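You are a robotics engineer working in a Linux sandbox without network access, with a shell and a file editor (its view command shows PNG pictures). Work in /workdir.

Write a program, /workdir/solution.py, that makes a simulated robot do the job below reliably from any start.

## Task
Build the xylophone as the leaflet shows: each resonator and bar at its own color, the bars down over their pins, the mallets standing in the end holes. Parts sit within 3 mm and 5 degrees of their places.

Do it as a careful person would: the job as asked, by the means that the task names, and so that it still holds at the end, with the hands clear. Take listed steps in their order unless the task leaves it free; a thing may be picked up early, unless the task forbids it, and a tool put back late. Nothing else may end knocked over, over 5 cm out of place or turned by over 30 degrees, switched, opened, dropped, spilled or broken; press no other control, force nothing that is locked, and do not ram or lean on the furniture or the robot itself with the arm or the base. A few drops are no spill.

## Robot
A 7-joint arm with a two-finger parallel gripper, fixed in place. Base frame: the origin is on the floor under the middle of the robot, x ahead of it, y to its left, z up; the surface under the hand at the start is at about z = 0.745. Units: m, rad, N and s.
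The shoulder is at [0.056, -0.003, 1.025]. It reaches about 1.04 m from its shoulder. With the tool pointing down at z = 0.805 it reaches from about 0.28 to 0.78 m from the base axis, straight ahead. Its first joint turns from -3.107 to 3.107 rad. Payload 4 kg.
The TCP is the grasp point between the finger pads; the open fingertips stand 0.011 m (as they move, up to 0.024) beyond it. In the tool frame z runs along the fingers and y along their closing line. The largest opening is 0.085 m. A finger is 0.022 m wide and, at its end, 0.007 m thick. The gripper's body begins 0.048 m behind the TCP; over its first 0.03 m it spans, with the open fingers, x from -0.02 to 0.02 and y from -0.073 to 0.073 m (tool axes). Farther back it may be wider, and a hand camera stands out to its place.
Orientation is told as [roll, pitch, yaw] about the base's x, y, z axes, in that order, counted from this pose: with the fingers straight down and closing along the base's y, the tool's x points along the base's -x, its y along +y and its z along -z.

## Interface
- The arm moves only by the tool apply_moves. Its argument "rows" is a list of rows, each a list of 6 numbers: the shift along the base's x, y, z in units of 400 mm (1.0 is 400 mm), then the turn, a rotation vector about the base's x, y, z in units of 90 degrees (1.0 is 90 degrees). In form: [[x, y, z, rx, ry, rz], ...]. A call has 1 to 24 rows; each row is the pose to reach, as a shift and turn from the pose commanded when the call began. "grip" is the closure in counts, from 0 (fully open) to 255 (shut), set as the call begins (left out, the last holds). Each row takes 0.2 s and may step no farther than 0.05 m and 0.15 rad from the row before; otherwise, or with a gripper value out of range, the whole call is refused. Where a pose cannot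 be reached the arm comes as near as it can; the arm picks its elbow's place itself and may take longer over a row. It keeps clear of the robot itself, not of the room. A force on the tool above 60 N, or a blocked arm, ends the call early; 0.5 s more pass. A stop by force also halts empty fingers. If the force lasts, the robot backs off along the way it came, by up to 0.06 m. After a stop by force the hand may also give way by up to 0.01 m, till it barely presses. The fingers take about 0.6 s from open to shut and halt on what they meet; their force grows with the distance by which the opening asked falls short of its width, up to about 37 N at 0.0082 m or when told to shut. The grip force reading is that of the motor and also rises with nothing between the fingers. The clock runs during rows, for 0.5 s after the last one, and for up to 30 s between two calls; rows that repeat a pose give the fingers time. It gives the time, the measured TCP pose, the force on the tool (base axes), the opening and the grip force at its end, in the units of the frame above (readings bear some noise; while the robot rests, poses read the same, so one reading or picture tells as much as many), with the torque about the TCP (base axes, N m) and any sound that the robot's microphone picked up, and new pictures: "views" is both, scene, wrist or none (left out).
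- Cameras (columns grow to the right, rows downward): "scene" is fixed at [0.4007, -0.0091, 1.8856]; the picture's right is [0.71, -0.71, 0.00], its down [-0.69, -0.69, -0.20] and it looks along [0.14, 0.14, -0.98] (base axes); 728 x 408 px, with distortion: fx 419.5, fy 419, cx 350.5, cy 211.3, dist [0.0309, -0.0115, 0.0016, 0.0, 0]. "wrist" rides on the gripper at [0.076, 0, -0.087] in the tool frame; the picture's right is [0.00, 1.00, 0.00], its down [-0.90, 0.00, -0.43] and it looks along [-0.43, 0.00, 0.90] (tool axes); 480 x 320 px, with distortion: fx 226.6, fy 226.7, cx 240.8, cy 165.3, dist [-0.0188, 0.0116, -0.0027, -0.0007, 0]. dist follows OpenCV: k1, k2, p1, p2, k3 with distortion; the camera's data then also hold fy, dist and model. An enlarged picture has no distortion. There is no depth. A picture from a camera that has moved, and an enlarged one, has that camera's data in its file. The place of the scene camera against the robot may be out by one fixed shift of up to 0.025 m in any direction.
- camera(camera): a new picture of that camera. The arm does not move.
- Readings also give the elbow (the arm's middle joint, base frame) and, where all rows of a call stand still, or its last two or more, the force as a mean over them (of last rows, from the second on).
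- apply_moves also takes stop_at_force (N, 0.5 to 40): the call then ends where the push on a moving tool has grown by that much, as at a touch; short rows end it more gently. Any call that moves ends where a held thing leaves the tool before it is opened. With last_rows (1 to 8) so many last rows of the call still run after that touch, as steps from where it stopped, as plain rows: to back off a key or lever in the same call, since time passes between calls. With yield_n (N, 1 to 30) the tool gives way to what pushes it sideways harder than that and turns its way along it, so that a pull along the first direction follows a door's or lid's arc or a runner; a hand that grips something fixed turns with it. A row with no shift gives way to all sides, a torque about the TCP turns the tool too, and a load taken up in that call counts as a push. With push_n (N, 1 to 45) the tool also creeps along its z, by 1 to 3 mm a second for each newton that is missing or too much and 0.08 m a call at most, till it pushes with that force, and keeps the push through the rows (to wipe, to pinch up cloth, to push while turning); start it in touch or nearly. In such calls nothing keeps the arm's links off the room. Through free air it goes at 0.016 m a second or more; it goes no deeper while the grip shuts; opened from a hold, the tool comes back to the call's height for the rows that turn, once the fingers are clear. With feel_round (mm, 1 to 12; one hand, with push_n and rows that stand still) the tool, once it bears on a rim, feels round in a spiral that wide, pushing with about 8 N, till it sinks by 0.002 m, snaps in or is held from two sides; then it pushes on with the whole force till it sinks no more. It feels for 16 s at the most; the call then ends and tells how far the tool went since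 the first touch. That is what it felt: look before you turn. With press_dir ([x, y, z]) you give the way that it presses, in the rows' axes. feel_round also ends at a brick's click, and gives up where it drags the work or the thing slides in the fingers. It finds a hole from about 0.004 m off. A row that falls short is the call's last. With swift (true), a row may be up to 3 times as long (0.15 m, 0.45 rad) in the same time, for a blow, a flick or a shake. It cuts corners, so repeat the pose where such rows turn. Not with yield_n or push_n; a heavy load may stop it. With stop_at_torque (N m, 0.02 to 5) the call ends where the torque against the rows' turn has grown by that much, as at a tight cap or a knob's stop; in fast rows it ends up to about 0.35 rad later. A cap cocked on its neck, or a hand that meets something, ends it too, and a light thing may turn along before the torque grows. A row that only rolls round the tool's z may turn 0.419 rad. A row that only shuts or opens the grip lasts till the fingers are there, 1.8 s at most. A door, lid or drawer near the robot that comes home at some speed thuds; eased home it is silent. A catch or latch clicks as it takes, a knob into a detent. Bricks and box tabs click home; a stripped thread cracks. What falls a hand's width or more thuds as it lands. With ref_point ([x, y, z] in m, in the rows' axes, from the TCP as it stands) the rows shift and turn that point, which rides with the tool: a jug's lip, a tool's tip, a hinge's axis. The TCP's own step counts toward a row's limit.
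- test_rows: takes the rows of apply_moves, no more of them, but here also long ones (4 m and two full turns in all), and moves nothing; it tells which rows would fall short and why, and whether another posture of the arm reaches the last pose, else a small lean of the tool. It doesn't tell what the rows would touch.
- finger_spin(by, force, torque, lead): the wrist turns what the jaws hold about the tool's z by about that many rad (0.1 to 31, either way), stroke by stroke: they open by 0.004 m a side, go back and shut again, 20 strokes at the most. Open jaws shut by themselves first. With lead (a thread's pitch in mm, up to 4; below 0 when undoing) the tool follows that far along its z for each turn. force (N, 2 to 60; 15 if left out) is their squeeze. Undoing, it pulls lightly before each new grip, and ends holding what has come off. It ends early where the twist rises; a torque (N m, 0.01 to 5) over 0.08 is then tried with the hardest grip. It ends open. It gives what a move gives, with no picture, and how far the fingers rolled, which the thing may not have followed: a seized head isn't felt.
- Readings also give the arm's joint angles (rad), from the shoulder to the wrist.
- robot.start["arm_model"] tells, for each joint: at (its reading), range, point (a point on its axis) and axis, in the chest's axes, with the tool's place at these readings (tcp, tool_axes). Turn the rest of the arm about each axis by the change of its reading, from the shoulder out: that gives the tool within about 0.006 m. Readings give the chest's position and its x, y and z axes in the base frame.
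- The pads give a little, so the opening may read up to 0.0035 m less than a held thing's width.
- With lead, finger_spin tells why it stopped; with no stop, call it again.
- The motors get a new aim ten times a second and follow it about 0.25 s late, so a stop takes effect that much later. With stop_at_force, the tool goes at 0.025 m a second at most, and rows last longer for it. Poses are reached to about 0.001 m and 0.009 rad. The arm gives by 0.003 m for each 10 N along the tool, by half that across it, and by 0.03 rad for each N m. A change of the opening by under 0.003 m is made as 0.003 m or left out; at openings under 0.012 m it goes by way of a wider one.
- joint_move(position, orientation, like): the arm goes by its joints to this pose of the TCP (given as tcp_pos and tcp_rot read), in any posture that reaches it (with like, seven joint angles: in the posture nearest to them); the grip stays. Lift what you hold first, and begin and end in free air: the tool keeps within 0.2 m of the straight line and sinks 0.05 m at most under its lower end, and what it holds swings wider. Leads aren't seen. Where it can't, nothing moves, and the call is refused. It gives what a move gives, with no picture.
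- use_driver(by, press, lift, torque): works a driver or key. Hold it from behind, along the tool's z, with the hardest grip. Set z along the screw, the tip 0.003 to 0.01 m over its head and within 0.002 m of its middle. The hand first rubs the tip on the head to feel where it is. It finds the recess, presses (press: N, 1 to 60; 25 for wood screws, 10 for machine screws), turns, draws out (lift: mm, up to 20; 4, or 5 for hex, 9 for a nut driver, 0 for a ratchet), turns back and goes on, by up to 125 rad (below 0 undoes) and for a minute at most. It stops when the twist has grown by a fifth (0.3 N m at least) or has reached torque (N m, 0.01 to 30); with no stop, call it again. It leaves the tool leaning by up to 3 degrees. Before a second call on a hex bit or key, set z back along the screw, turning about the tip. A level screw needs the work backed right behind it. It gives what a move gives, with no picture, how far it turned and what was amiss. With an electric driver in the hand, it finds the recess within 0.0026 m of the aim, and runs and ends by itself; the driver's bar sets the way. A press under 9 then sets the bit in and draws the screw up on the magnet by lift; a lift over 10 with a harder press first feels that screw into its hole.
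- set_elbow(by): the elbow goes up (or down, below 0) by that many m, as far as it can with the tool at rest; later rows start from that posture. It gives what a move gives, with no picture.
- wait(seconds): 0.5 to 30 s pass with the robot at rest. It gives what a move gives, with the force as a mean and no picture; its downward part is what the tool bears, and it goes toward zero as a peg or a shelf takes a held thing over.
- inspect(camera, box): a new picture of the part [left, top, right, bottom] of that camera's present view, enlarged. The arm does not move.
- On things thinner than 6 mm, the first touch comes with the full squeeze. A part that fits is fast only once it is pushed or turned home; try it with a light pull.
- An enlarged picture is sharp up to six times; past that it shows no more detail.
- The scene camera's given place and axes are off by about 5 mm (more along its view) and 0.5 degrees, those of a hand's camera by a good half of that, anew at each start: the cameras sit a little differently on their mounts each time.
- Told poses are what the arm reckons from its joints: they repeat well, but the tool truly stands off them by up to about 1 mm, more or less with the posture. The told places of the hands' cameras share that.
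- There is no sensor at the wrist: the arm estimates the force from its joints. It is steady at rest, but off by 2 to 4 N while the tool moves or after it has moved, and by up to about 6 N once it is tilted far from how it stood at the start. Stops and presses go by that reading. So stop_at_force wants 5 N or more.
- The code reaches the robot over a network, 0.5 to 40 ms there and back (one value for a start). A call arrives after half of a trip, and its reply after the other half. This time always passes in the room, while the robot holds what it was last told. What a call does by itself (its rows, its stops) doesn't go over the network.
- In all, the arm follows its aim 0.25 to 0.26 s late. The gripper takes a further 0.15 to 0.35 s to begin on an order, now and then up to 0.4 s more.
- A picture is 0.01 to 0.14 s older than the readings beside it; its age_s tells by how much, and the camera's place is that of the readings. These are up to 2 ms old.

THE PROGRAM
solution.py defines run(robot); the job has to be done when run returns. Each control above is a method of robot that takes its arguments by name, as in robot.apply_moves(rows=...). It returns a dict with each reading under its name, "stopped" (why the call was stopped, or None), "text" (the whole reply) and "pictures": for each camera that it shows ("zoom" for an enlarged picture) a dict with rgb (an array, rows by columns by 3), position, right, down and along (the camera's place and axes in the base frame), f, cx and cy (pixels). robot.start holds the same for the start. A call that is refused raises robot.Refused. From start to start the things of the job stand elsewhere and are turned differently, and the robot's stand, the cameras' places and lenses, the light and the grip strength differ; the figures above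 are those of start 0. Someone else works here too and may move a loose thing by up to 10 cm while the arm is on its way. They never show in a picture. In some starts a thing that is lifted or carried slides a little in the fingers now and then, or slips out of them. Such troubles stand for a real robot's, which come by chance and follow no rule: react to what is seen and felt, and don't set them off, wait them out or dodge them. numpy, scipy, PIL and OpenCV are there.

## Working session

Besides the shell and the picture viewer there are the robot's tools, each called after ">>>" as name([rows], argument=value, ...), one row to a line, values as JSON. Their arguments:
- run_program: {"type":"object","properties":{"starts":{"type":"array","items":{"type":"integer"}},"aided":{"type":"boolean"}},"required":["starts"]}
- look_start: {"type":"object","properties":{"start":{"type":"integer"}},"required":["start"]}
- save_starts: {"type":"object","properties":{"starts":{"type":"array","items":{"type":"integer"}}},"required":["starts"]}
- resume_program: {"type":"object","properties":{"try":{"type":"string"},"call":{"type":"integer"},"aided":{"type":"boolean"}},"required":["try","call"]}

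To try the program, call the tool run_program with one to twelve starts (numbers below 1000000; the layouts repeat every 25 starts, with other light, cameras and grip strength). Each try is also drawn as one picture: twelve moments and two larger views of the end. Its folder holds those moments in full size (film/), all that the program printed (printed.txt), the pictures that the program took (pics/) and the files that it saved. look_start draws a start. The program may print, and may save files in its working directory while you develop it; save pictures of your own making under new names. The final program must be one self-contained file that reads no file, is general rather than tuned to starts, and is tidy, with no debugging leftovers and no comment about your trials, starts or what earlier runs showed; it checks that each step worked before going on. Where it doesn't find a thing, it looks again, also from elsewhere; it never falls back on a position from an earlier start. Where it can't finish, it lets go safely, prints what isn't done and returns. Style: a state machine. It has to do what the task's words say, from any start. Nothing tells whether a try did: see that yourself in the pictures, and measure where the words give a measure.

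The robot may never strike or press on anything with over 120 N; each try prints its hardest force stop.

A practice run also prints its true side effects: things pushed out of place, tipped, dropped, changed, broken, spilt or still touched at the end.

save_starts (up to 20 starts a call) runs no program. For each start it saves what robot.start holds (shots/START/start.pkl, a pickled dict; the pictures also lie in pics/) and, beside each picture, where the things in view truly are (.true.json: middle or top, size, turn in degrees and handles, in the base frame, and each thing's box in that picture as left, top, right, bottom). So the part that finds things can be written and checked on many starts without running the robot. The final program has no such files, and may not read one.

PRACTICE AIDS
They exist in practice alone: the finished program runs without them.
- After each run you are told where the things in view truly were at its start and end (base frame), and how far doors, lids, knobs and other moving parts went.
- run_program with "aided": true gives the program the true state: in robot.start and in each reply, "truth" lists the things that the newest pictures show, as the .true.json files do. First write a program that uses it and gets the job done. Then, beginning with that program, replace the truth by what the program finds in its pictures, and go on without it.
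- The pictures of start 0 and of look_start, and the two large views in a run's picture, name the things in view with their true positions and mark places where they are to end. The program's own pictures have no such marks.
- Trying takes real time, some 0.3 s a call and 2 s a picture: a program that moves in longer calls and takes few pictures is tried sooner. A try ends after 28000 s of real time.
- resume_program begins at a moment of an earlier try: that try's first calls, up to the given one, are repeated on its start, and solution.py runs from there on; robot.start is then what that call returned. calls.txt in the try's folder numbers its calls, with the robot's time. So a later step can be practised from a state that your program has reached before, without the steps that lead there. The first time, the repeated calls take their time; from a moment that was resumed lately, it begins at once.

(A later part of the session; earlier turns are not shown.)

View /workdir/pics/a.png

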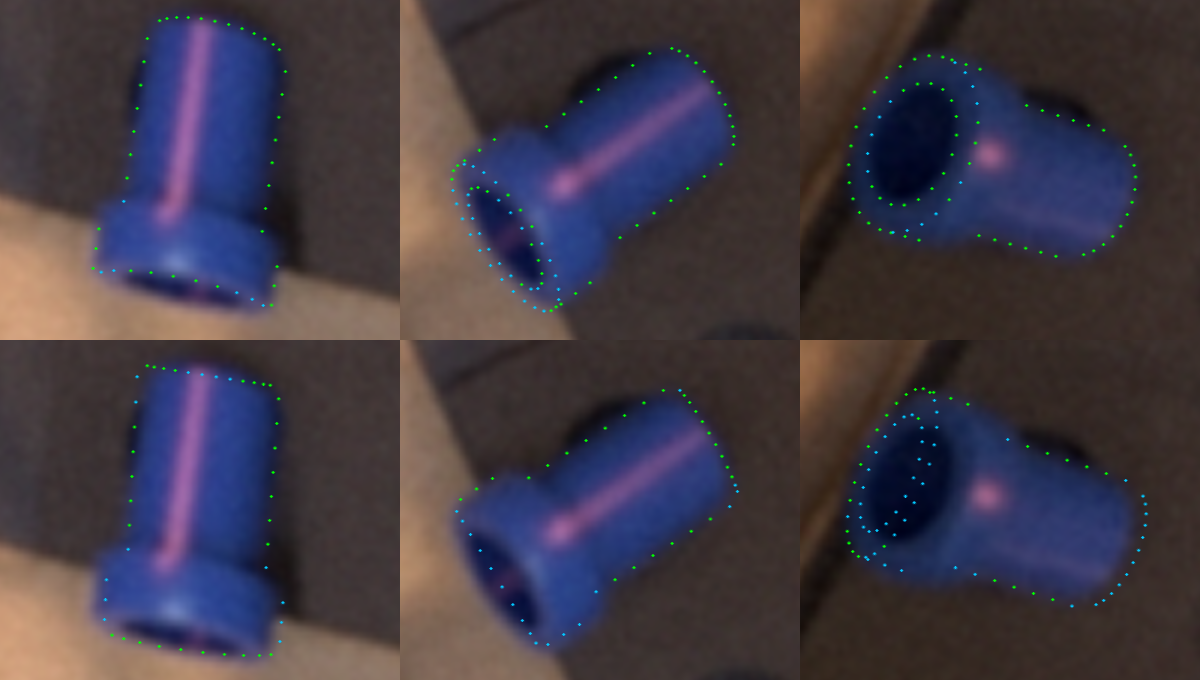

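>>> run_program(starts=[155,134,135,136,139,140,141,144,146,147,148,149])

```text
start 155: the program ran to its end; ended at 663 s after 399 calls; force stops 0; side effects: none; picture: runs/033_start155/film.png
truly, at the start (base frame, m): xylophone frame middle [0.564, -0.003, 0.793], turned -85.0 degrees; red resonator middle [0.486, -0.313, 0.795], turned -90.0 degrees; red xylophone bar middle [0.495, 0.332, 0.761], turned 1.0 degrees; orange resonator middle [0.428, -0.257, 0.791], turned -90.0 degrees; orange xylophone bar middle [0.621, 0.326, 0.761], turned 1.0 degrees; yellow resonator middle [0.544, -0.313, 0.787], turned -90.0 degrees; yellow xylophone bar middle [0.36, 0.337, 0.761], turned -175.0 degrees; green resonator middle [0.37, -0.257, 0.785], turned -90.0 degrees; green xylophone bar middle [0.579, 0.333, 0.761], turned 1.0 degrees; teal resonator middle [0.428, -0.313, 0.781], turned -90.0 degrees; teal xylophone bar middle [0.453, 0.323, 0.761], turned 1.0 degrees; blue resonator middle [0.544, -0.257, 0.778], turned -90.0 degrees; blue xylophone bar middle [0.663, 0.335, 0.761], turned 1.0 degrees; purple resonator middle [0.37, -0.313, 0.776], turned -90.0 degrees; purple xylophone bar middle [0.537, 0.325, 0.761], turned 1.0 degrees; pink resonator middle [0.486, -0.257, 0.774], turned -90.0 degrees
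truly, at the end (base frame, m): xylophone frame middle [0.564, -0.003, 0.793], turned -85.0 degrees; red resonator middle [0.552, 0.137, 0.801], turned -40.0 degrees; red xylophone bar middle [0.553, 0.137, 0.853], turned -85.0 degrees; orange resonator middle [0.556, 0.098, 0.805], turned 5.0 degrees; orange xylophone bar middle [0.555, 0.097, 0.853], turned -85.0 degrees; yellow resonator middle [0.559, 0.058, 0.809], turned 20.0 degrees; yellow xylophone bar middle [0.559, 0.057, 0.853], turned -85.0 degrees; green resonator middle [0.563, 0.017, 0.811], turned -99.0 degrees; green xylophone bar middle [0.563, 0.017, 0.853], turned -85.0 degrees; teal resonator middle [0.566, -0.023, 0.815], turned -100.0 degrees; teal xylophone bar middle [0.566, -0.023, 0.853], turned -85.0 degrees; blue resonator middle [0.569, -0.063, 0.818], turned 170.0 degrees; blue xylophone bar middle [0.57, -0.063, 0.853], turned -85.0 degrees; purple resonator middle [0.573, -0.103, 0.82], turned -99.0 degrees; purple xylophone bar middle [0.573, -0.103, 0.853], turned -85.0 degrees; pink resonator middle [0.576, -0.142, 0.821], turned 5.0 degrees
The xylophone is built.

start 134: the program ran to its end; ended at 664 s after 382 calls; force stops 0; side effects: none; picture: runs/033_start134/film.png
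truly, at the start (base frame, m): xylophone frame middle [0.631, -0.156, 0.793], turned -88.0 degrees; red resonator middle [0.536, -0.463, 0.795], turned -90.0 degrees; red xylophone bar middle [0.527, 0.179, 0.761], turned -1.0 degrees; orange resonator middle [0.494, -0.356, 0.781], turned 76.0 degrees; orange xylophone bar middle [0.653, 0.169, 0.761], turned -1.0 degrees; yellow resonator middle [0.594, -0.463, 0.787], turned -90.0 degrees; yellow xylophone bar middle [0.401, 0.173, 0.761], turned -1.0 degrees; green resonator middle [0.42, -0.407, 0.785], turned -90.0 degrees; green xylophone bar middle [0.611, 0.178, 0.761], turned -1.0 degrees; teal resonator middle [0.478, -0.463, 0.781], turned -90.0 degrees; teal xylophone bar middle [0.485, 0.171, 0.761], turned -1.0 degrees; blue resonator middle [0.594, -0.407, 0.778], turned -90.0 degrees; blue xylophone bar middle [0.695, 0.176, 0.761], turned -1.0 degrees; purple resonator middle [0.42, -0.463, 0.776], turned -90.0 degrees; purple xylophone bar middle [0.569, 0.17, 0.761], turned -1.0 degrees; pink resonator middle [0.536, -0.407, 0.774], turned -90.0 degrees
truly, at the end (base frame, m): xylophone frame middle [0.631, -0.156, 0.793], turned -88.0 degrees; red xylophone bar middle [0.627, -0.017, 0.853], turned -88.0 degrees; orange xylophone bar middle [0.627, -0.057, 0.853], turned -89.0 degrees; yellow resonator middle [0.629, -0.096, 0.809], turned -118.0 degrees; yellow xylophone bar middle [0.629, -0.097, 0.853], turned -88.0 degrees; green resonator middle [0.63, -0.137, 0.811], turned -103.0 degrees; green xylophone bar middle [0.63, -0.137, 0.853], turned -88.0 degrees; teal resonator middle [0.631, -0.176, 0.815], turned -103.0 degrees; teal xylophone bar middle [0.631, -0.177, 0.853],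 turned -88.0 degrees; blue resonator middle [0.633, -0.217, 0.818], turned 167.0 degrees; blue xylophone bar middle [0.633, -0.217, 0.853], turned -88.0 degrees; purple resonator middle [0.633, -0.257, 0.82], turned -103.0 degrees; purple xylophone bar middle [0.633, -0.256, 0.853], turned -88.0 degrees; pink resonator middle [0.634, -0.295, 0.821], turned -147.0 degrees; pink xylophone bar middle [0.635, -0.296, 0.853], turned -88.0 degrees; pin rail middle [0.588, -0.158, 0.848], turned -88.0 degrees
The xylophone is built.

start 135: the program ran to its end; ended at 410 s after 215 calls; force stops 0; side effects: none; picture: runs/033_start135/film.png
truly, at the start (base frame, m): xylophone frame middle [0.625, -0.1, 0.793], turned -90.0 degrees; red resonator middle [0.537, -0.419, 0.795], turned -87.0 degrees; red xylophone bar middle [0.534, 0.239, 0.761], turned 0.0 degrees; orange resonator middle [0.476, -0.366, 0.791], turned -87.0 degrees; orange xylophone bar middle [0.66, 0.231, 0.761], turned 0.0 degrees; yellow resonator middle [0.638, -0.425, 0.787], turned -179.0 degrees; yellow xylophone bar middle [0.408, 0.231, 0.761], turned 0.0 degrees; green resonator middle [0.418, -0.37, 0.785], turned -87.0 degrees; green xylophone bar middle [0.618, 0.239, 0.761], turned 0.0 degrees; teal resonator middle [0.479, -0.422, 0.781], turned -87.0 degrees; teal xylophone bar middle [0.492, 0.231, 0.761], turned 0.0 degrees; blue resonator middle [0.592, -0.36, 0.778], turned -87.0 degrees; blue xylophone bar middle [0.715, 0.18, 0.761], turned -14.0 degrees; purple resonator middle [0.421, -0.426, 0.776], turned -87.0 degrees; purple xylophone bar middle [0.576, 0.231, 0.761], turned 0.0 degrees; pink resonator middle [0.534, -0.363, 0.774], turned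 -87.0 degrees
truly, at the end (base frame, m): xylophone frame middle [0.625, -0.1, 0.793], turned -90.0 degrees; red resonator middle [0.625, 0.039, 0.801], turned -35.0 degrees; red xylophone bar middle [0.534, 0.239, 0.761], turned 0.0 degrees; orange resonator middle [0.625, 0.001, 0.805], turned 25.0 degrees; orange xylophone bar middle [0.66, 0.231, 0.761], turned 0.0 degrees; yellow resonator middle [0.661, -0.449, 0.77], turned 99.0 degrees; yellow xylophone bar middle [0.408, 0.231, 0.761], turned 0.0 degrees; green xylophone bar middle [0.618, 0.239, 0.761], turned 0.0 degrees; teal resonator middle [0.479, -0.422, 0.781], turned -87.0 degrees; teal xylophone bar middle [0.492, 0.231, 0.761], turned 0.0 degrees; blue resonator middle [0.592, -0.36, 0.778], turned -87.0 degrees; blue xylophone bar middle [0.715, 0.18, 0.761], turned -14.0 degrees; purple resonator middle [0.421, -0.426, 0.776], turned -87.0 degrees; purple xylophone bar middle [0.576, 0.231, 0.761], turned 0.0 degrees; pink resonator middle [0.534, -0.363, 0.774], turned -87.0 degrees; pink xylophone bar middle [0.45, 0.239, 0.761], turned 0.0 degrees
Not mounted: yellow resonator, teal resonator, blue resonator, purple resonator, pink resonator, pin rail, pin rail, red bar, orange bar, yellow bar, green bar, teal bar, blue bar, purple bar, pink bar, mallet, mallet

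start 136: the program ran to its end; ended at 652 s after 393 calls; force stops 0; side effects: none; picture: runs/033_start136/film.png
truly, at the start (base frame, m): xylophone frame middle [0.595, -0.052, 0.793], turned -90.0 degrees; red resonator middle [0.487, -0.37, 0.795], turned -90.0 degrees; red xylophone bar middle [0.483, 0.295, 0.761], turned -3.0 degrees; orange resonator middle [0.466, -0.259, 0.781], turned 34.0 degrees; orange xylophone bar middle [0.608, 0.281, 0.761], turned -3.0 degrees; yellow resonator middle [0.545, -0.369, 0.787], turned -90.0 degrees; yellow xylophone bar middle [0.357, 0.294, 0.761], turned -3.0 degrees; green resonator middle [0.37, -0.314, 0.785], turned -90.0 degrees; green xylophone bar middle [0.567, 0.291, 0.761], turned -3.0 degrees; teal resonator middle [0.429, -0.37, 0.781], turned -90.0 degrees; teal xylophone bar middle [0.441, 0.29, 0.761], turned -3.0 degrees; blue resonator middle [0.544, -0.313, 0.778], turned -90.0 degrees; blue xylophone bar middle [0.651, 0.286, 0.761], turned -3.0 degrees; purple resonator middle [0.371, -0.37, 0.776], turned -90.0 degrees; purple xylophone bar middle [0.524, 0.285, 0.761], turned -3.0 degrees; pink resonator middle [0.486, -0.314, 0.774], turned -90.0 degrees
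truly, at the end (base frame, m): xylophone frame middle [0.595, -0.052, 0.793], turned -90.0 degrees; red xylophone bar middle [0.596, 0.088, 0.853], turned -90.0 degrees; orange resonator middle [0.595, 0.048, 0.805], turned 124.0 degrees; orange xylophone bar middle [0.595, 0.047, 0.853], turned -90.0 degrees; yellow resonator middle [0.595, 0.008, 0.809], turned 16.0 degrees; yellow xylophone bar middle [0.595, 0.008, 0.853], turned -90.0 degrees; green resonator middle [0.596, -0.032, 0.811], turned -104.0 degrees; green xylophone bar middle [0.596, -0.032, 0.853], turned -90.0 degrees; teal resonator middle [0.596, -0.072, 0.815], turned -104.0 degrees; teal xylophone bar middle [0.597, -0.072, 0.853], turned -90.0 degrees; blue resonator middle [0.596, -0.111, 0.818], turned 165.0 degrees; blue xylophone bar middle [0.596, -0.111, 0.853], turned -90.0 degrees; purple resonator middle [0.596, -0.152, 0.82], turned -104.0 degrees; purple xylophone bar middle [0.597, -0.152, 0.853], turned -90.0 degrees; pink resonator middle [0.597, -0.192, 0.821], turned 0.0 degrees; pink xylophone bar middle [0.596, -0.192, 0.853], turned -90.0 degrees
The xylophone is built.

start 139: the program ran to its end; ended at 1100 s after 571 calls; force stops 0; side effects: none; picture: runs/033_start139/film.png
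truly, at the start (base frame, m): xylophone frame middle [0.575, -0.1, 0.793], turned -90.0 degrees; red resonator middle [0.486, -0.413, 0.795], turned -90.0 degrees; red xylophone bar middle [0.484, 0.239, 0.761], turned 0.0 degrees; orange resonator middle [0.428, -0.357, 0.791], turned -90.0 degrees; orange xylophone bar middle [0.61, 0.231, 0.761], turned 0.0 degrees; yellow resonator middle [0.544, -0.413, 0.787], turned -90.0 degrees; yellow xylophone bar middle [0.358, 0.231, 0.761], turned 0.0 degrees; green resonator middle [0.37, -0.357, 0.785], turned -90.0 degrees; green xylophone bar middle [0.568, 0.239, 0.761], turned 0.0 degrees; teal resonator middle [0.428, -0.413, 0.781], turned -90.0 degrees; teal xylophone bar middle [0.442, 0.231, 0.761], turned 0.0 degrees; blue resonator middle [0.544, -0.357, 0.778], turned -90.0 degrees; blue xylophone bar middle [0.665, 0.18, 0.761], turned 175.0 degrees; purple resonator middle [0.37, -0.413, 0.776], turned -90.0 degrees; purple xylophone bar middle [0.526, 0.231, 0.761], turned 0.0 degrees; pink resonator middle [0.47, -0.305, 0.764], turned 6.0 degrees
truly, at the end (base frame, m): xylophone frame middle [0.575, -0.1, 0.793], turned -90.0 degrees; red resonator middle [0.575, 0.04, 0.801], turned -45.0 degrees; red xylophone bar middle [0.575, 0.039, 0.853], turned -89.0 degrees; orange resonator middle [0.575, 0.0, 0.805], turned 19.0 degrees; orange xylophone bar middle [0.575, 0.0, 0.853], turned -90.0 degrees; yellow resonator middle [0.575, -0.04, 0.809], turned -105.0 degrees; yellow xylophone bar middle [0.574, -0.04, 0.853], turned -90.0 degrees; green resonator middle [0.576, -0.08, 0.811], turned -105.0 degrees; green xylophone bar middle [0.576, -0.08, 0.853], turned -90.0 degrees; teal xylophone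 bar middle [0.476, 0.124, 0.768], turned -90.0 degrees; blue xylophone bar middle [0.575, -0.16, 0.853], turned -90.0 degrees; purple xylophone bar middle [0.576, -0.2, 0.853], turned -90.0 degrees; pink xylophone bar middle [0.575, -0.24, 0.853], turned -89.0 degrees; pin rail middle [0.533, -0.1, 0.848], turned 90.0 degrees; xylophone mallet middle [0.627, -0.357, 0.851], turned -90.0 degrees; pin rail middle [0.617, -0.1, 0.848], turned -90.0 degrees
Not mounted: teal bar, mallet, mallet

start 140: the program ran to its end; ended at 697 s after 423 calls; force stops 0; side effects: none; picture: runs/033_start140/film.png
truly, at the start (base frame, m): xylophone frame middle [0.379, -0.434, 0.793], turned -135.0 degrees; red resonator middle [0.087, -0.6, 0.795], turned -135.0 degrees; red xylophone bar middle [0.553, -0.135, 0.761], turned -43.0 degrees; orange resonator middle [0.151, -0.503, 0.781], turned -50.0 degrees; orange xylophone bar middle [0.639, -0.228, 0.761], turned -43.0 degrees; yellow resonator middle [0.128, -0.641, 0.787], turned -135.0 degrees; yellow xylophone bar middle [0.456, -0.054, 0.761], turned -43.0 degrees; green resonator middle [0.045, -0.479, 0.785], turned -135.0 degrees; green xylophone bar middle [0.614, -0.193, 0.761], turned -43.0 degrees; teal resonator middle [0.046, -0.559, 0.781], turned -135.0 degrees; teal xylophone bar middle [0.517, -0.112, 0.761], turned -43.0 degrees; blue resonator middle [0.168, -0.602, 0.778], turned -135.0 degrees; blue xylophone bar middle [0.675, -0.251, 0.761], turned -43.0 degrees; purple resonator middle [0.005, -0.518, 0.776], turned -135.0 degrees; purple xylophone bar middle [0.578, -0.17, 0.761], turned -43.0 degrees; pink resonator middle [0.127, -0.561, 0.774], turned -135.0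 degrees
truly, at the end (base frame, m): xylophone frame middle [0.379, -0.434, 0.793], turned -135.0 degrees; red xylophone bar middle [0.479, -0.335, 0.853], turned -135.0 degrees; orange xylophone bar middle [0.45, -0.365, 0.853], turned -135.0 degrees; yellow resonator middle [0.422, -0.391, 0.809], turned -120.0 degrees; yellow xylophone bar middle [0.422, -0.392, 0.853], turned -135.0 degrees; green resonator middle [0.393, -0.42, 0.811], turned -135.0 degrees; green xylophone bar middle [0.394, -0.421, 0.853], turned -135.0 degrees; teal resonator middle [0.365, -0.449, 0.815], turned -130.0 degrees; teal xylophone bar middle [0.366, -0.448, 0.853], turned -135.0 degrees; blue resonator middle [0.337, -0.477, 0.818], turned -73.0 degrees; blue xylophone bar middle [0.338, -0.476, 0.853], turned -134.0 degrees; purple resonator middle [0.308, -0.505, 0.82], turned -134.0 degrees; purple xylophone bar middle [0.309, -0.505, 0.853], turned -135.0 degrees; pink resonator middle [0.28, -0.533, 0.821], turned -150.0 degrees; pink xylophone bar middle [0.28, -0.533, 0.853], turned -135.0 degrees; pin rail middle [0.409, -0.464, 0.848], turned -135.0 degrees
The xylophone is built.

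start 141: the program ran to its end; ended at 996 s after 581 calls; force stops 0; side effects: none; picture: runs/033_start141/film.png
truly, at the start (base frame, m): xylophone frame middle [0.592, -0.009, 0.793], turned -87.0 degrees; red resonator middle [0.486, -0.313, 0.795], turned -90.0 degrees; red xylophone bar middle [0.478, 0.333, 0.761], turned 2.0 degrees; orange resonator middle [0.39, -0.206, 0.781], turned 66.0 degrees; orange xylophone bar middle [0.604, 0.331, 0.761], turned 2.0 degrees; yellow resonator middle [0.544, -0.313, 0.787], turned -90.0 degrees; yellow xylophone bar middle [0.352, 0.32, 0.761], turned 2.0 degrees; green resonator middle [0.37, -0.257, 0.785], turned -90.0 degrees; green xylophone bar middle [0.562, 0.337, 0.761], turned 2.0 degrees; teal resonator middle [0.428, -0.313, 0.781], turned -90.0 degrees; teal xylophone bar middle [0.436, 0.323, 0.761], turned 2.0 degrees; blue resonator middle [0.544, -0.257, 0.778], turned -90.0 degrees; blue xylophone bar middle [0.646, 0.34, 0.761], turned 2.0 degrees; purple resonator middle [0.37, -0.313, 0.776], turned -90.0 degrees; purple xylophone bar middle [0.52, 0.327, 0.761], turned 2.0 degrees; pink resonator middle [0.486, -0.257, 0.774], turned -90.0 degrees
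truly, at the end (base frame, m): xylophone frame middle [0.592, -0.009, 0.793], turned -87.0 degrees; red xylophone bar middle [0.586, 0.131, 0.853], turned -87.0 degrees; orange xylophone bar middle [0.588, 0.091, 0.853], turned -88.0 degrees; yellow resonator middle [0.589, 0.05, 0.809], turned 18.0 degrees; yellow xylophone bar middle [0.589, 0.051, 0.853], turned -87.0 degrees; green resonator middle [0.591, 0.011, 0.811], turned -101.0 degrees; green xylophone bar middle [0.591, 0.012, 0.853], turned -86.0 degrees; teal resonator middle [0.593, -0.029, 0.815], turned -102.0 degrees; teal xylophone bar middle [0.594, -0.029, 0.853], turned -87.0 degrees; blue resonator middle [0.595, -0.068, 0.818], turned -72.0 degrees; blue xylophone bar middle [0.598, -0.068, 0.853], turned -88.0 degrees; purple resonator middle [0.598, -0.109, 0.82], turned -102.0 degrees; purple xylophone bar middle [0.598, -0.109, 0.853], turned -87.0 degrees; pink resonator middle [0.6, -0.149, 0.821], turned -117.0 degrees; pink xylophone bar middle [0.6, -0.149, 0.853], turned -87.0 degrees; pin rail middle [0.551, -0.011, 0.848], turned -87.0 degrees
The xylophone is built.

start 144: the program ran to its end; ended at 669 s after 390 calls; force stops 0; side effects: none; picture: runs/033_start144/film.png
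truly, at the start (base frame, m): xylophone frame middle [0.582, -0.058, 0.793], turned -89.0 degrees; red resonator middle [0.486, -0.363, 0.795], turned -90.0 degrees; red xylophone bar middle [0.483, 0.279, 0.761], turned 0.0 degrees; orange resonator middle [0.428, -0.307, 0.791], turned -90.0 degrees; orange xylophone bar middle [0.609, 0.271, 0.761], turned 0.0 degrees; yellow resonator middle [0.544, -0.363, 0.787], turned -90.0 degrees; yellow xylophone bar middle [0.357, 0.271, 0.761], turned 0.0 degrees; green resonator middle [0.37, -0.307, 0.785], turned -90.0 degrees; green xylophone bar middle [0.567, 0.279, 0.761], turned 0.0 degrees; teal resonator middle [0.428, -0.363, 0.781], turned -90.0 degrees; teal xylophone bar middle [0.441, 0.271, 0.761], turned 0.0 degrees; blue resonator middle [0.544, -0.307, 0.778], turned -90.0 degrees; blue xylophone bar middle [0.651, 0.279, 0.761], turned 0.0 degrees; purple resonator middle [0.37, -0.363, 0.776], turned -90.0 degrees; purple xylophone bar middle [0.525, 0.271, 0.761], turned 0.0 degrees; pink resonator middle [0.475, -0.254, 0.764], turned 154.0 degrees
truly, at the end (base frame, m): xylophone frame middle [0.582, -0.058, 0.793], turned -89.0 degrees; red xylophone bar middle [0.581, 0.082, 0.853], turned -90.0 degrees; orange xylophone bar middle [0.581, 0.041, 0.853], turned -90.0 degrees; yellow resonator middle [0.581, 0.001, 0.809], turned -104.0 degrees; yellow xylophone bar middle [0.581, 0.001, 0.853], turned -89.0 degrees; green resonator middle [0.582, -0.038, 0.811], turned -104.0 degrees; green xylophone bar middle [0.581, -0.038, 0.853], turned -89.0 degrees; teal resonator middle [0.583, -0.078, 0.815], turned -104.0 degrees; teal xylophone bar middle [0.582, -0.079, 0.853], turned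 -90.0 degrees; blue resonator middle [0.584, -0.119, 0.818], turned 156.0 degrees; blue xylophone bar middle [0.583, -0.118, 0.853], turned -90.0 degrees; purple resonator middle [0.584, -0.159, 0.82], turned -104.0 degrees; purple xylophone bar middle [0.584, -0.158, 0.853], turned -90.0 degrees; pink resonator middle [0.585, -0.199, 0.821], turned -120.0 degrees; pink xylophone bar middle [0.585, -0.198, 0.853], turned -90.0 degrees; pin rail middle [0.54, -0.059, 0.848], turned -89.0 degrees
The xylophone is built.

start 146: the program ran to its end; ended at 665 s after 374 calls; force stops 0; side effects: none; picture: runs/033_start146/film.png
truly, at the start (base frame, m): xylophone frame middle [0.553, -0.108, 0.793], turned -95.0 degrees; red resonator middle [0.486, -0.413, 0.795], turned -90.0 degrees; red xylophone bar middle [0.474, 0.258, 0.761], turned -3.0 degrees; orange resonator middle [0.427, -0.311, 0.781], turned -44.0 degrees; orange xylophone bar middle [0.6, 0.243, 0.761], turned -3.0 degrees; yellow resonator middle [0.544, -0.413, 0.787], turned -90.0 degrees; yellow xylophone bar middle [0.348, 0.256, 0.761], turned -3.0 degrees; green resonator middle [0.37, -0.357, 0.785], turned -90.0 degrees; green xylophone bar middle [0.558, 0.253, 0.761], turned -3.0 degrees; teal resonator middle [0.428, -0.413, 0.781], turned -90.0 degrees; teal xylophone bar middle [0.432, 0.252, 0.761], turned -3.0 degrees; blue resonator middle [0.544, -0.357, 0.778], turned -90.0 degrees; blue xylophone bar middle [0.671, 0.194, 0.759], turned 161.0 degrees; purple resonator middle [0.37, -0.413, 0.776], turned -90.0 degrees; purple xylophone bar middle [0.516, 0.247, 0.761], turned -3.0 degrees; pink resonator middle [0.486, -0.357, 0.774], turned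 -90.0 degrees
truly, at the end (base frame, m): xylophone frame middle [0.553, -0.108, 0.793], turned -95.0 degrees; red resonator middle [0.566, 0.031, 0.801], turned -35.0 degrees; red xylophone bar middle [0.567, 0.031, 0.853], turned -96.0 degrees; orange resonator middle [0.563, -0.009, 0.805], turned 56.0 degrees; orange xylophone bar middle [0.563, -0.009, 0.853], turned -96.0 degrees; yellow resonator middle [0.559, -0.048, 0.809], turned 10.0 degrees; yellow xylophone bar middle [0.559, -0.048, 0.853], turned -96.0 degrees; green resonator middle [0.555, -0.088, 0.811], turned -109.0 degrees; green xylophone bar middle [0.556, -0.088, 0.853], turned -96.0 degrees; teal resonator middle [0.551, -0.128, 0.815], turned -110.0 degrees; teal xylophone bar middle [0.551, -0.128, 0.853], turned -96.0 degrees; blue resonator middle [0.548, -0.168, 0.818], turned 159.0 degrees; blue xylophone bar middle [0.548, -0.168, 0.853], turned -96.0 degrees; purple resonator middle [0.544, -0.208, 0.82], turned -96.0 degrees; purple xylophone bar middle [0.545, -0.208, 0.853], turned -96.0 degrees; pink resonator middle [0.54, -0.247, 0.821], turned -110.0 degrees
The xylophone is built.

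start 147: the program ran to its end; ended at 477 s after 240 calls; force stops 0; side effects: none; picture: runs/033_start147/film.png
truly, at the start (base frame, m): xylophone frame middle [0.629, -0.095, 0.793], turned -93.0 degrees; red resonator middle [0.536, -0.413, 0.795], turned -90.0 degrees; red xylophone bar middle [0.524, 0.25, 0.761], turned 1.0 degrees; orange resonator middle [0.478, -0.357, 0.791], turned -90.0 degrees; orange xylophone bar middle [0.651, 0.244, 0.761], turned 1.0 degrees; yellow resonator middle [0.594, -0.413, 0.787], turned -90.0 degrees; yellow xylophone bar middle [0.396, 0.177, 0.761], turned -178.0 degrees; green resonator middle [0.42, -0.357, 0.785], turned -90.0 degrees; green xylophone bar middle [0.608, 0.251, 0.761], turned 1.0 degrees; teal resonator middle [0.478, -0.413, 0.781], turned -90.0 degrees; teal xylophone bar middle [0.483, 0.241, 0.761], turned 1.0 degrees; blue resonator middle [0.594, -0.357, 0.778], turned -90.0 degrees; blue xylophone bar middle [0.692, 0.253, 0.761], turned 1.0 degrees; purple resonator middle [0.42, -0.413, 0.776], turned -90.0 degrees; purple xylophone bar middle [0.567, 0.242, 0.761], turned 1.0 degrees; pink resonator middle [0.536, -0.357, 0.774], turned -90.0 degrees
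truly, at the end (base frame, m): xylophone frame middle [0.629, -0.095, 0.793], turned -93.0 degrees; red resonator middle [0.637, 0.045, 0.801], turned -34.0 degrees; red xylophone bar middle [0.524, 0.25, 0.761], turned 1.0 degrees; orange resonator middle [0.635, 0.004, 0.805], turned 12.0 degrees; orange xylophone bar middle [0.651, 0.244, 0.761], turned 1.0 degrees; yellow resonator middle [0.594, -0.413, 0.787], turned -90.0 degrees; yellow xylophone bar middle [0.396, 0.177, 0.761], turned -178.0 degrees; green resonator middle [0.63, -0.075, 0.811], turned -48.0 degrees; green xylophone bar middle [0.608, 0.251, 0.761], turned 1.0 degrees; teal resonator middle [0.478, -0.413, 0.781], turned -90.0 degrees; teal xylophone bar middle [0.483, 0.241, 0.761], turned 1.0 degrees; blue resonator middle [0.594, -0.357, 0.778], turned -90.0 degrees; blue xylophone bar middle [0.692, 0.253, 0.761], turned 1.0 degrees; purple resonator middle [0.42, -0.413, 0.776], turned -90.0 degrees; purple xylophone bar middle [0.567, 0.242, 0.761], turned 1.0 degrees; pink resonator middle [0.536, -0.357, 0.774], turned -90.0 degrees
Not mounted: yellow resonator, teal resonator, blue resonator, purple resonator, pink resonator, pin rail, pin rail, red bar, orange bar, yellow bar, green bar, teal bar, blue bar, purple bar, pink bar, mallet, mallet

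start 148: the program ran to its end; ended at 676 s after 410 calls; force stops 0; side effects: none; picture: runs/033_start148/film.png
truly, at the start (base frame, m): xylophone frame middle [0.654, -0.032, 0.793], turned -83.0 degrees; red resonator middle [0.536, -0.363, 0.795], turned -90.0 degrees; red xylophone bar middle [0.528, 0.31, 0.761], turned -3.0 degrees; orange resonator middle [0.478, -0.307, 0.791], turned -90.0 degrees; orange xylophone bar middle [0.653, 0.296, 0.761], turned -3.0 degrees; yellow resonator middle [0.594, -0.363, 0.787], turned -90.0 degrees; yellow xylophone bar middle [0.402, 0.308, 0.761], turned -3.0 degrees; green resonator middle [0.42, -0.307, 0.785], turned -90.0 degrees; green xylophone bar middle [0.612, 0.306, 0.761], turned -3.0 degrees; teal resonator middle [0.478, -0.363, 0.781], turned -90.0 degrees; teal xylophone bar middle [0.486, 0.304, 0.761], turned -3.0 degrees; blue resonator middle [0.594, -0.307, 0.778], turned -90.0 degrees; blue xylophone bar middle [0.696, 0.302, 0.761], turned -3.0 degrees; purple resonator middle [0.42, -0.363, 0.776], turned -90.0 degrees; purple xylophone bar middle [0.569, 0.3, 0.761], turned -3.0 degrees; pink resonator middle [0.513, -0.256, 0.764], turned -35.0 degrees
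truly, at the end (base frame, m): xylophone frame middle [0.654, -0.032, 0.793], turned -83.0 degrees; red xylophone bar middle [0.635, 0.107, 0.853], turned -82.0 degrees; orange xylophone bar middle [0.641, 0.067, 0.853], turned -83.0 degrees; yellow resonator middle [0.646, 0.028, 0.809], turned -97.0 degrees; yellow xylophone bar middle [0.646, 0.027, 0.853], turned -82.0 degrees; green resonator middle [0.651, -0.012, 0.811], turned -97.0 degrees; green xylophone bar middle [0.651, -0.012, 0.853], turned -83.0 degrees; teal resonator middle [0.657, -0.052, 0.815], turned -97.0 degrees; teal xylophone bar middle [0.657, -0.051, 0.853], turned -83.0 degrees; blue resonator middle [0.661, -0.091, 0.818], turned 172.0 degrees; blue xylophone bar middle [0.662, -0.092, 0.853], turned -82.0 degrees; purple resonator middle [0.667, -0.131, 0.82], turned -98.0 degrees; purple xylophone bar middle [0.667, -0.13, 0.853], turned -82.0 degrees; pink resonator middle [0.672, -0.171, 0.821], turned -53.0 degrees; pink xylophone bar middle [0.673, -0.17, 0.853], turned -82.0 degrees; pin rail middle [0.612, -0.037, 0.848], turned -82.0 degrees
The xylophone is built.

start 149: the program ran to its end; ended at 928 s after 396 calls; force stops 0; side effects: none; picture: runs/033_start149/film.png
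truly, at the start (base frame, m): xylophone frame middle [0.603, 0.048, 0.793], turned -94.0 degrees; red resonator middle [0.487, -0.258, 0.795], turned -91.0 degrees; red xylophone bar middle [0.477, 0.401, 0.761], turned 2.0 degrees; orange resonator middle [0.43, -0.201, 0.791], turned -91.0 degrees; orange xylophone bar middle [0.604, 0.397, 0.761], turned 2.0 degrees; yellow resonator middle [0.545, -0.26, 0.787], turned -91.0 degrees; yellow xylophone bar middle [0.352, 0.389, 0.761], turned 2.0 degrees; green resonator middle [0.372, -0.2, 0.785], turned -91.0 degrees; green xylophone bar middle [0.561, 0.404, 0.761], turned 2.0 degrees; teal resonator middle [0.429, -0.257, 0.781], turned -91.0 degrees; teal xylophone bar middle [0.436, 0.392, 0.761], turned 2.0 degrees; blue resonator middle [0.546, -0.204, 0.778], turned -91.0 degrees; blue xylophone bar middle [0.645, 0.407, 0.761], turned 2.0 degrees; purple resonator middle [0.384, -0.367, 0.776], turned -91.0 degrees; purple xylophone bar middle [0.52, 0.395, 0.761], turned 2.0 degrees; pink resonator middle [0.488, -0.202, 0.774], turned -91.0 degrees
truly, at the end (base frame, m): xylophone frame middle [0.603, 0.048, 0.793], turned -94.0 degrees; red resonator middle [0.614, 0.187, 0.801], turned -36.0 degrees; red xylophone bar middle [0.477, 0.401, 0.761], turned 2.0 degrees; orange resonator middle [0.612, 0.148, 0.805], turned -6.0 degrees; orange xylophone bar middle [0.604, 0.397, 0.761], turned 2.0 degrees; yellow resonator middle [0.608, 0.107, 0.809], turned 10.0 degrees; yellow xylophone bar middle [0.352, 0.389, 0.761], turned 2.0 degrees; green resonator middle [0.605, 0.068, 0.811], turned -6.0 degrees; green xylophone bar middle [0.561, 0.404, 0.761], turned 2.0 degrees; teal resonator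 middle [0.601, 0.028, 0.815], turned -5.0 degrees; teal xylophone bar middle [0.436, 0.392, 0.761], turned 2.0 degrees; blue resonator middle [0.599, -0.012, 0.818], turned 114.0 degrees; blue xylophone bar middle [0.645, 0.407, 0.761], turned 2.0 degrees; purple resonator middle [0.596, -0.053, 0.82], turned -110.0 degrees; purple xylophone bar middle [0.52, 0.395, 0.761], turned 2.0 degrees; pink resonator middle [0.592, -0.092, 0.821], turned -6.0 degrees
Not mounted: pin rail, red bar, orange bar, yellow bar, green bar, teal bar, blue bar, purple bar, pink bar, mallet, mallet
```

```bash
cd /workdir/dev && python3 q.py 033 | head -150; wc -l src/*
```

```text
== 033_start134 The xylophone is built.
   low: aside 0.74 (#103) above 0.68 (#133) frame 0.87 (#374) held 0.83 (#365) check 0.85 (#185) m#355 1.7 (7mm) m#374 3.0 (8mm)
== 033_start135 pin rail, red bar, orange bar, yellow bar, green bar, teal bar, blue bar, purple bar, pink bar, mallet, mallet
   #72 PICK yell reso | stop topped in row 6: the held thing left the tool; the commanded pose i [0.2, -0.8, 1.1] [-0.1, -0.1, 1.1] 
   #72 PICK yell reso | SETBACK yellow resonator the arm was stopped on its way
     search yellow resonator 0.78 148 0.78 <691.3 -446.8 772.0 y2.2 t85.4>
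   #90 LOCA yell reso | SETBACK yellow resonator there is no way to grip the part
     search yellow resonator 0.83 132 0.83 <691.7 -446.5 773.2 y0.9 t85.1>
   #105 LOCA yell reso | SETBACK yellow resonator there is no way to grip the part
     search yellow resonator 0.78 132 0.78 <691.3 -446.7 773.5 y-0.9 t83.5>
   #136 LOCA yell reso | SETBACK yellow resonator there is no way to grip the part
     search yellow resonator 0.80 132 0.80 <691.1 -446.7 773.6 y-0.7 t83.2>
   #151 LOCA yell reso | SETBACK yellow resonator there is no way to grip the part
     search yellow resonator 0.68 148 0.68 <691.9 -446.5 776.1 y1.3 t83.1>
   #166 LOCA yell reso | SETBACK yellow resonator there is no way to grip the part
     search yellow resonator 0.80 132 0.80 <691.2 -446.6 773.6 y-0.7 t83.1>
   #181 LOCA yell reso | SETBACK yellow resonator there is no way to grip the part
     search yellow resonator 0.85 132 0.85 <691.4 -446.7 772.4 y0.8 t85.4>
   #197 LOCA yell reso | SETBACK yellow resonator there is no way to grip the part
   ... 1 more
   low: aside 0.82 (#67) above 0.72 (#34) frame 0.92 (#49) held 0.86 (#57) check 0.85 (#66)
== 033_start136 The xylophone is built.
   #183 LOCA pin rail | doubt mallet 0.34 49 <0.0 -0.3 0.0 y-0.0 t0.5>
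   #200 CHEC pin rail | check 0.89 83 <-0.9 0.4 3.6 y0.0 t0.3>
   #288 LOCA blue bar | SETBACK blue bar there is no way to grip the part
     search blue bar 0.89 195 0.89 <650.3 286.0 761.2 y86.9 t1.6>
   low: aside 0.7 (#132) above 0.57 (#303) frame 0.8 (#368) held 0.8 (#310) check 0.87 (#147) m#368 1.8 (6mm) m#385 0.2 (2mm)
== 033_start139 Not mounted: teal bar, mallet, mallet
   #175 MOUN pin rail | held 0.84 73 [-0.4, 0.3, 4.7] [0.0, 3.5, -0.1]
   #206 LOCA red bar | SETBACK red bar the part is not where it was
     search red bar 0.90 206 0.90 <475.5 210.0 761.8 y90.1 t8.4>
   #223 LOCA red bar | SETBACK red bar there is no way to grip the part
     search red bar 0.91 206 0.91 <475.5 210.3 762.3 y90.3 t6.5>
   427s #245 SET_ red bar
   #329 MOUN teal bar | stop topped in row 7: the held thing left the tool; the commanded pose i [0.5, 0.3, -0.7] [-80.3, 212.5, 4.6] 
   #329 MOUN teal bar | SETBACK teal bar the arm was stopped on its way
     search teal bar 0.27 214 0.26 <481.1 128.2 811.9 y111.5 t24.7>
   582s #345 SURV teal bar
     search teal bar 0.28 199 0.28 <477.0 135.4 794.6 y-70.8 t21.7>
   618s #366 SURV teal bar
     search teal bar 0.33 239 0.32 <474.7 123.3 756.3 y-67.3 t9.8>
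   #403 LOCA purp bar | doubt teal bar 0.23 41 <0.3 -0.3 4.4 y-0.1 t0.7>
   #426 MOUN pink bar | held 0.85 66 [0.2, 0.2, 3.0] [0.2, 0.8, 0.0]
   #435 LOCA teal bar | SETBACK teal bar the part is not where it was
   ... 13 more
   low: aside 0.4 (#495) above 0.0 (#206) frame 0.89 (#192) held 0.84 (#175) check 0.87 (#48)
== 033_start140 The xylophone is built.
   #105 PICK teal reso | stop topped in row 6: the held thing left the tool; the commanded pose i [0.3, 1.0, 0.7] [-0.2, 0.0, 0.2] 
   #105 PICK teal reso | SETBACK teal resonator the arm was stopped on its way
     search teal resonator 0.87 196 0.87 <45.8 -559.9 808.7 y-0.0 t0.5>
   #145 MOUN blue reso | held 0.88 71 [-0.0, 0.2, 6.6] [0.1, 0.2, 0.0]
   #168 CHEC purp reso | check 0.88 54 <1.9 -0.0 2.0 y-0.0 t0.2>
   #213 MOUN pin rail | stop force [0.6, 0.1, 2.7] [0.1, -0.2, 2.5] 
   #312 LOCA blue bar | SETBACK blue bar there is no way to grip the part
     search blue bar 0.91 182 0.91 <675.4 -250.7 762.2 y46.5 t3.4>
   #400 MOUN mall | held 0.83 72 [-0.3, 0.0, -3.0] [0.2, 1.9, 0.0]
   #400 MOUN mall | stop force [2.6, 1.3, 0.2] [-0.6, 2.4, 36.7] 
   low: aside 0.68 (#154) above 0.57 (#358) frame 0.83 (#350) held 0.78 (#350) check 0.87 (#49) m#392 2.9 (8mm) m#415 3.3 (9mm)
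== 033_start141 The xylophone is built.
     search mallet 0.30 104 0.30 <356.6 -445.1 935.4 y-87.1 t2.4>
   60s #35 SURV None
     search mallet 0.52 76 0.38 <983.9 -329.2 876.0 y-11.9 t49.7>
   #312 LOCA blue bar | SETBACK blue bar there is no way to grip the part
     search blue bar 0.86 189 0.86 <645.5 340.7 761.4 y92.4 t0.8>
   #334 MOUN blue bar | held 0.68 68 [-3.0, 0.7, 3.2] [0.5, -0.0, 0.2]
   #334 MOUN blue bar | stop force [0.9, -0.6, 0.1] [0.2, -0.1, 13.3] 
   #334 MOUN blue bar | stop force [0.0, 0.4, 0.8] [0.2, -0.0, 12.5] 
   #334 MOUN blue bar | stop force [-0.5, 0.3, -0.3] [0.2, -0.0, 12.1] 
   #334 MOUN blue bar | held 0.72 67 [2.6, 0.1, -1.1] [0.3, -1.6, -0.0]
   #334 MOUN blue bar | stop force [0.0, 1.3, 0.8] [-0.0, 0.1, 13.3] 
   #334 MOUN blue bar | stop force [0.4, 0.7, 1.8] [-0.1, 0.3, 14.3] 
   #334 MOUN blue bar | SETBACK blue bar the part did not go home
   #426 LOCA mall | SETBACK mallet the part is not where it was
     search mallet 0.50 127 0.50 <1079.4 -53.7 775.4 y-1.7 t92.0>
   #441 LOCA mall | SETBACK mallet the part is not where it was
   ... 13 more
   low: aside 0.0 (#502) above 0.57 (#375) frame 0.68 (#573) held 0.6 (#334) check 0.83 (#226) m#425 1.9 (7mm) m#573 2.0 (7mm)
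== 033_start144 The xylophone is built.
   #191 LOCA pin rail | doubt mallet 0.33 48 <0.3 -0.1 0.0 y0.0 t0.7>
   #219 MOUN red bar | held 0.97 61 [0.0, 0.1, 4.9] [0.2, -0.1, -0.1]
   #288 MOUN teal bar | held 0.95 66 [-0.1, 0.0, 2.9] [0.2, -0.1, 0.2]
   low: aside 0.75 (#135) above 0.75 (#35) frame 0.7 (#365) held 0.78 (#356) check 0.86 (#207) m#365 1.5 (5mm) m#382 1.3 (4mm)
== 033_start146 The xylophone is built.
   #358 MOUN mall | held 0.87 74 [-0.1, 0.5, 0.2] [0.3, -3.1, -0.1]
   low: aside 0.69 (#99) above 0.57 (#316) frame 0.8 (#331) held 0.8 (#358) check 0.87 (#146) m#350 2.9 (8mm) m#366 2.7 (8mm)
== 033_start147 pin rail, red bar, orange bar, yellow bar, green bar, teal bar, blue bar, purple bar, pink bar, mallet, mallet
   #65 LOCA yell reso | SETBACK yellow resonator the part is not where it was
     search yellow resonator 0.88 190 0.69 <594.5 -414.0 818.9 y-0.0 t1.1>
   #80 LOCA yell reso | SETBACK yellow resonator the part is not where it was
     search yellow resonator 0.89 190 0.57 <594.6 -414.0 819.4 y-0.0 t1.2>
   #95 LOCA yell reso | SETBACK yellow resonator the part is not where it was
     search yellow resonator 0.88 190 0.44 <594.6 -413.9 819.3 y-0.0 t1.3>
   #125 LOCA yell reso | SETBACK yellow resonator the part is not where it was
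     search yellow resonator 0.89 190 0.35 <594.6 -413.9 819.2 y-0.0 t1.3>
   260s #140 SURV yell reso
     search yellow resonator 0.83 236 0.34 <594.5 -413.7 817.8 y-93.5 t1.0>
   292s #160 SURV yell reso
     search yellow resonator 0.91 172 0.36 <594.9 -413.8 818.3 y0.0 t1.2>
   #182 LOCA yell reso | SETBACK yellow resonator the part is not where it was
     search yellow resonator 0.90 190 0.29 <594.6 -414.1 819.2 y-0.0 t1.3>
   374s #197 SURV yell reso
     search yellow resonator 0.46 90 0.33 <676.8 415.4 771.9 y-66.2 t146.3>
   ... 2 more
   low: aside 0.8 (#80) above 0.69 (#34) frame 0.95 (#48) held 0.77 (#56) check 0.89 (#48)
== 033_start148 The xylophone is built.
   #192 PICK pin rail | stop topped in row 6: the held thing left the tool; the commanded pose i [-0.8, 0.1, 1.6] [0.1, 0.3, 0.6] 
   #192 PICK pin rail | SETBACK pin rail the arm was stopped on its way
     search pin rail 0.88 457 0.88 <555.1 -422.7 772.0 y-0.2 t0.9>
   #341 MOUN purp bar | held 0.93 66 [-0.3, 0.1, 4.7] [-0.0, -0.9, 0.2]
   #356 MOUN pink bar | held 0.92 65 [0.2, 0.2, 2.6] [-0.2, 0.1, 0.1]
   low: aside 0.75 (#116) above 0.57 (#349) frame 0.82 (#394) held 0.83 (#308) check 0.87 (#131) m#386 1.5 (6mm) m#402 1.5 (4mm)
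== 033_start149 pin rail, red bar, orange bar, yellow bar, green bar, teal bar, blue bar, purple bar, pink bar, mallet, mallet
     search pin rail 0.34 358 0.34 <721.7 408.6 765.8 y-83.1 t9.4>
   57s #35 SURV None
     search pin rail 0.32 275 0.32 <299.7 156.5 752.5 y-90.0 t60.3>
   267s #124 SURV gree reso
     search pin rail 0.29 347 0.29 <318.8 210.3 808.4 y-91.0 t11.3>
   #230 LOCA pin rail | SETBACK pin rail the part is not where it was
     search pin rail 0.30 368 0.30 <167.9 56.9 765.5 y89.8 t33.3>
   488s #247 SURV pin rail
     search pin rail 0.48 425 0.48 <739.8 247.6 770.6 y-84.6 t2.5>
   #269 LOCA pin rail | SETBACK pin rail the part is not where it was
     search pin rail 0.47 454 0.47 <739.6 243.8 769.2 y-84.6 t5.2>
   #287 LOCA pin rail | SETBACK pin rail the part is not where it was
     search pin rail 0.46 451 0.46 <739.8 244.1 773.1 y-84.5 t1.1>
   #309 PICK pin rail | stop force [1.3, -0.5, 0.0] [-1.6, 0.8, 28.4] 
   #309 PICK pin rail | SETBACK pin rail the fingers met something on their way down
     search pin rail 0.46 473 0.46 <746.1 241.3 764.7 y95.3 t7.6>
   ... 8 more
   low: aside 0.1 (#230) above 0.27 (#340) frame 0.82 (#221) held 0.8 (#78) check 0.91 (#193)
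== 033_start155 The xylophone is built.
   #65 CHEC oran reso | check 0.87 54 <2.3 -0.2 2.2 y-0.0 t0.0>
   #81 CHEC yell reso | check 0.87 54 <2.0 -0.4 2.2 y-0.0 t0.1>
   #131 CHEC blue reso | check 0.80 54 <1.7 -0.1 2.1 y0.0 t0.0>
   #293 LOCA blue bar | SETBACK blue bar there is no way to grip the part
     search blue bar 0.86 183 0.86 <662.6 335.0 762.0 y91.2 t1.3>
   low: aside 0.66 (#132) above 0.68 (#35) frame 0.77 (#391) held 0.82 (#155) check 0.78 (#116) m#375 1.6 (4mm) m#391 3.3 (11mm)
    50 src/05_dev.py
   293 src/10_base.py
   376 src/15_vision.py
   136 src/20_arm.py
    66 src/30_frame.py
   425 src/40_parts.py
   152 src/50_scene.py
   139 src/60_plan.py
   459 src/70_build.py
  2096 total
```

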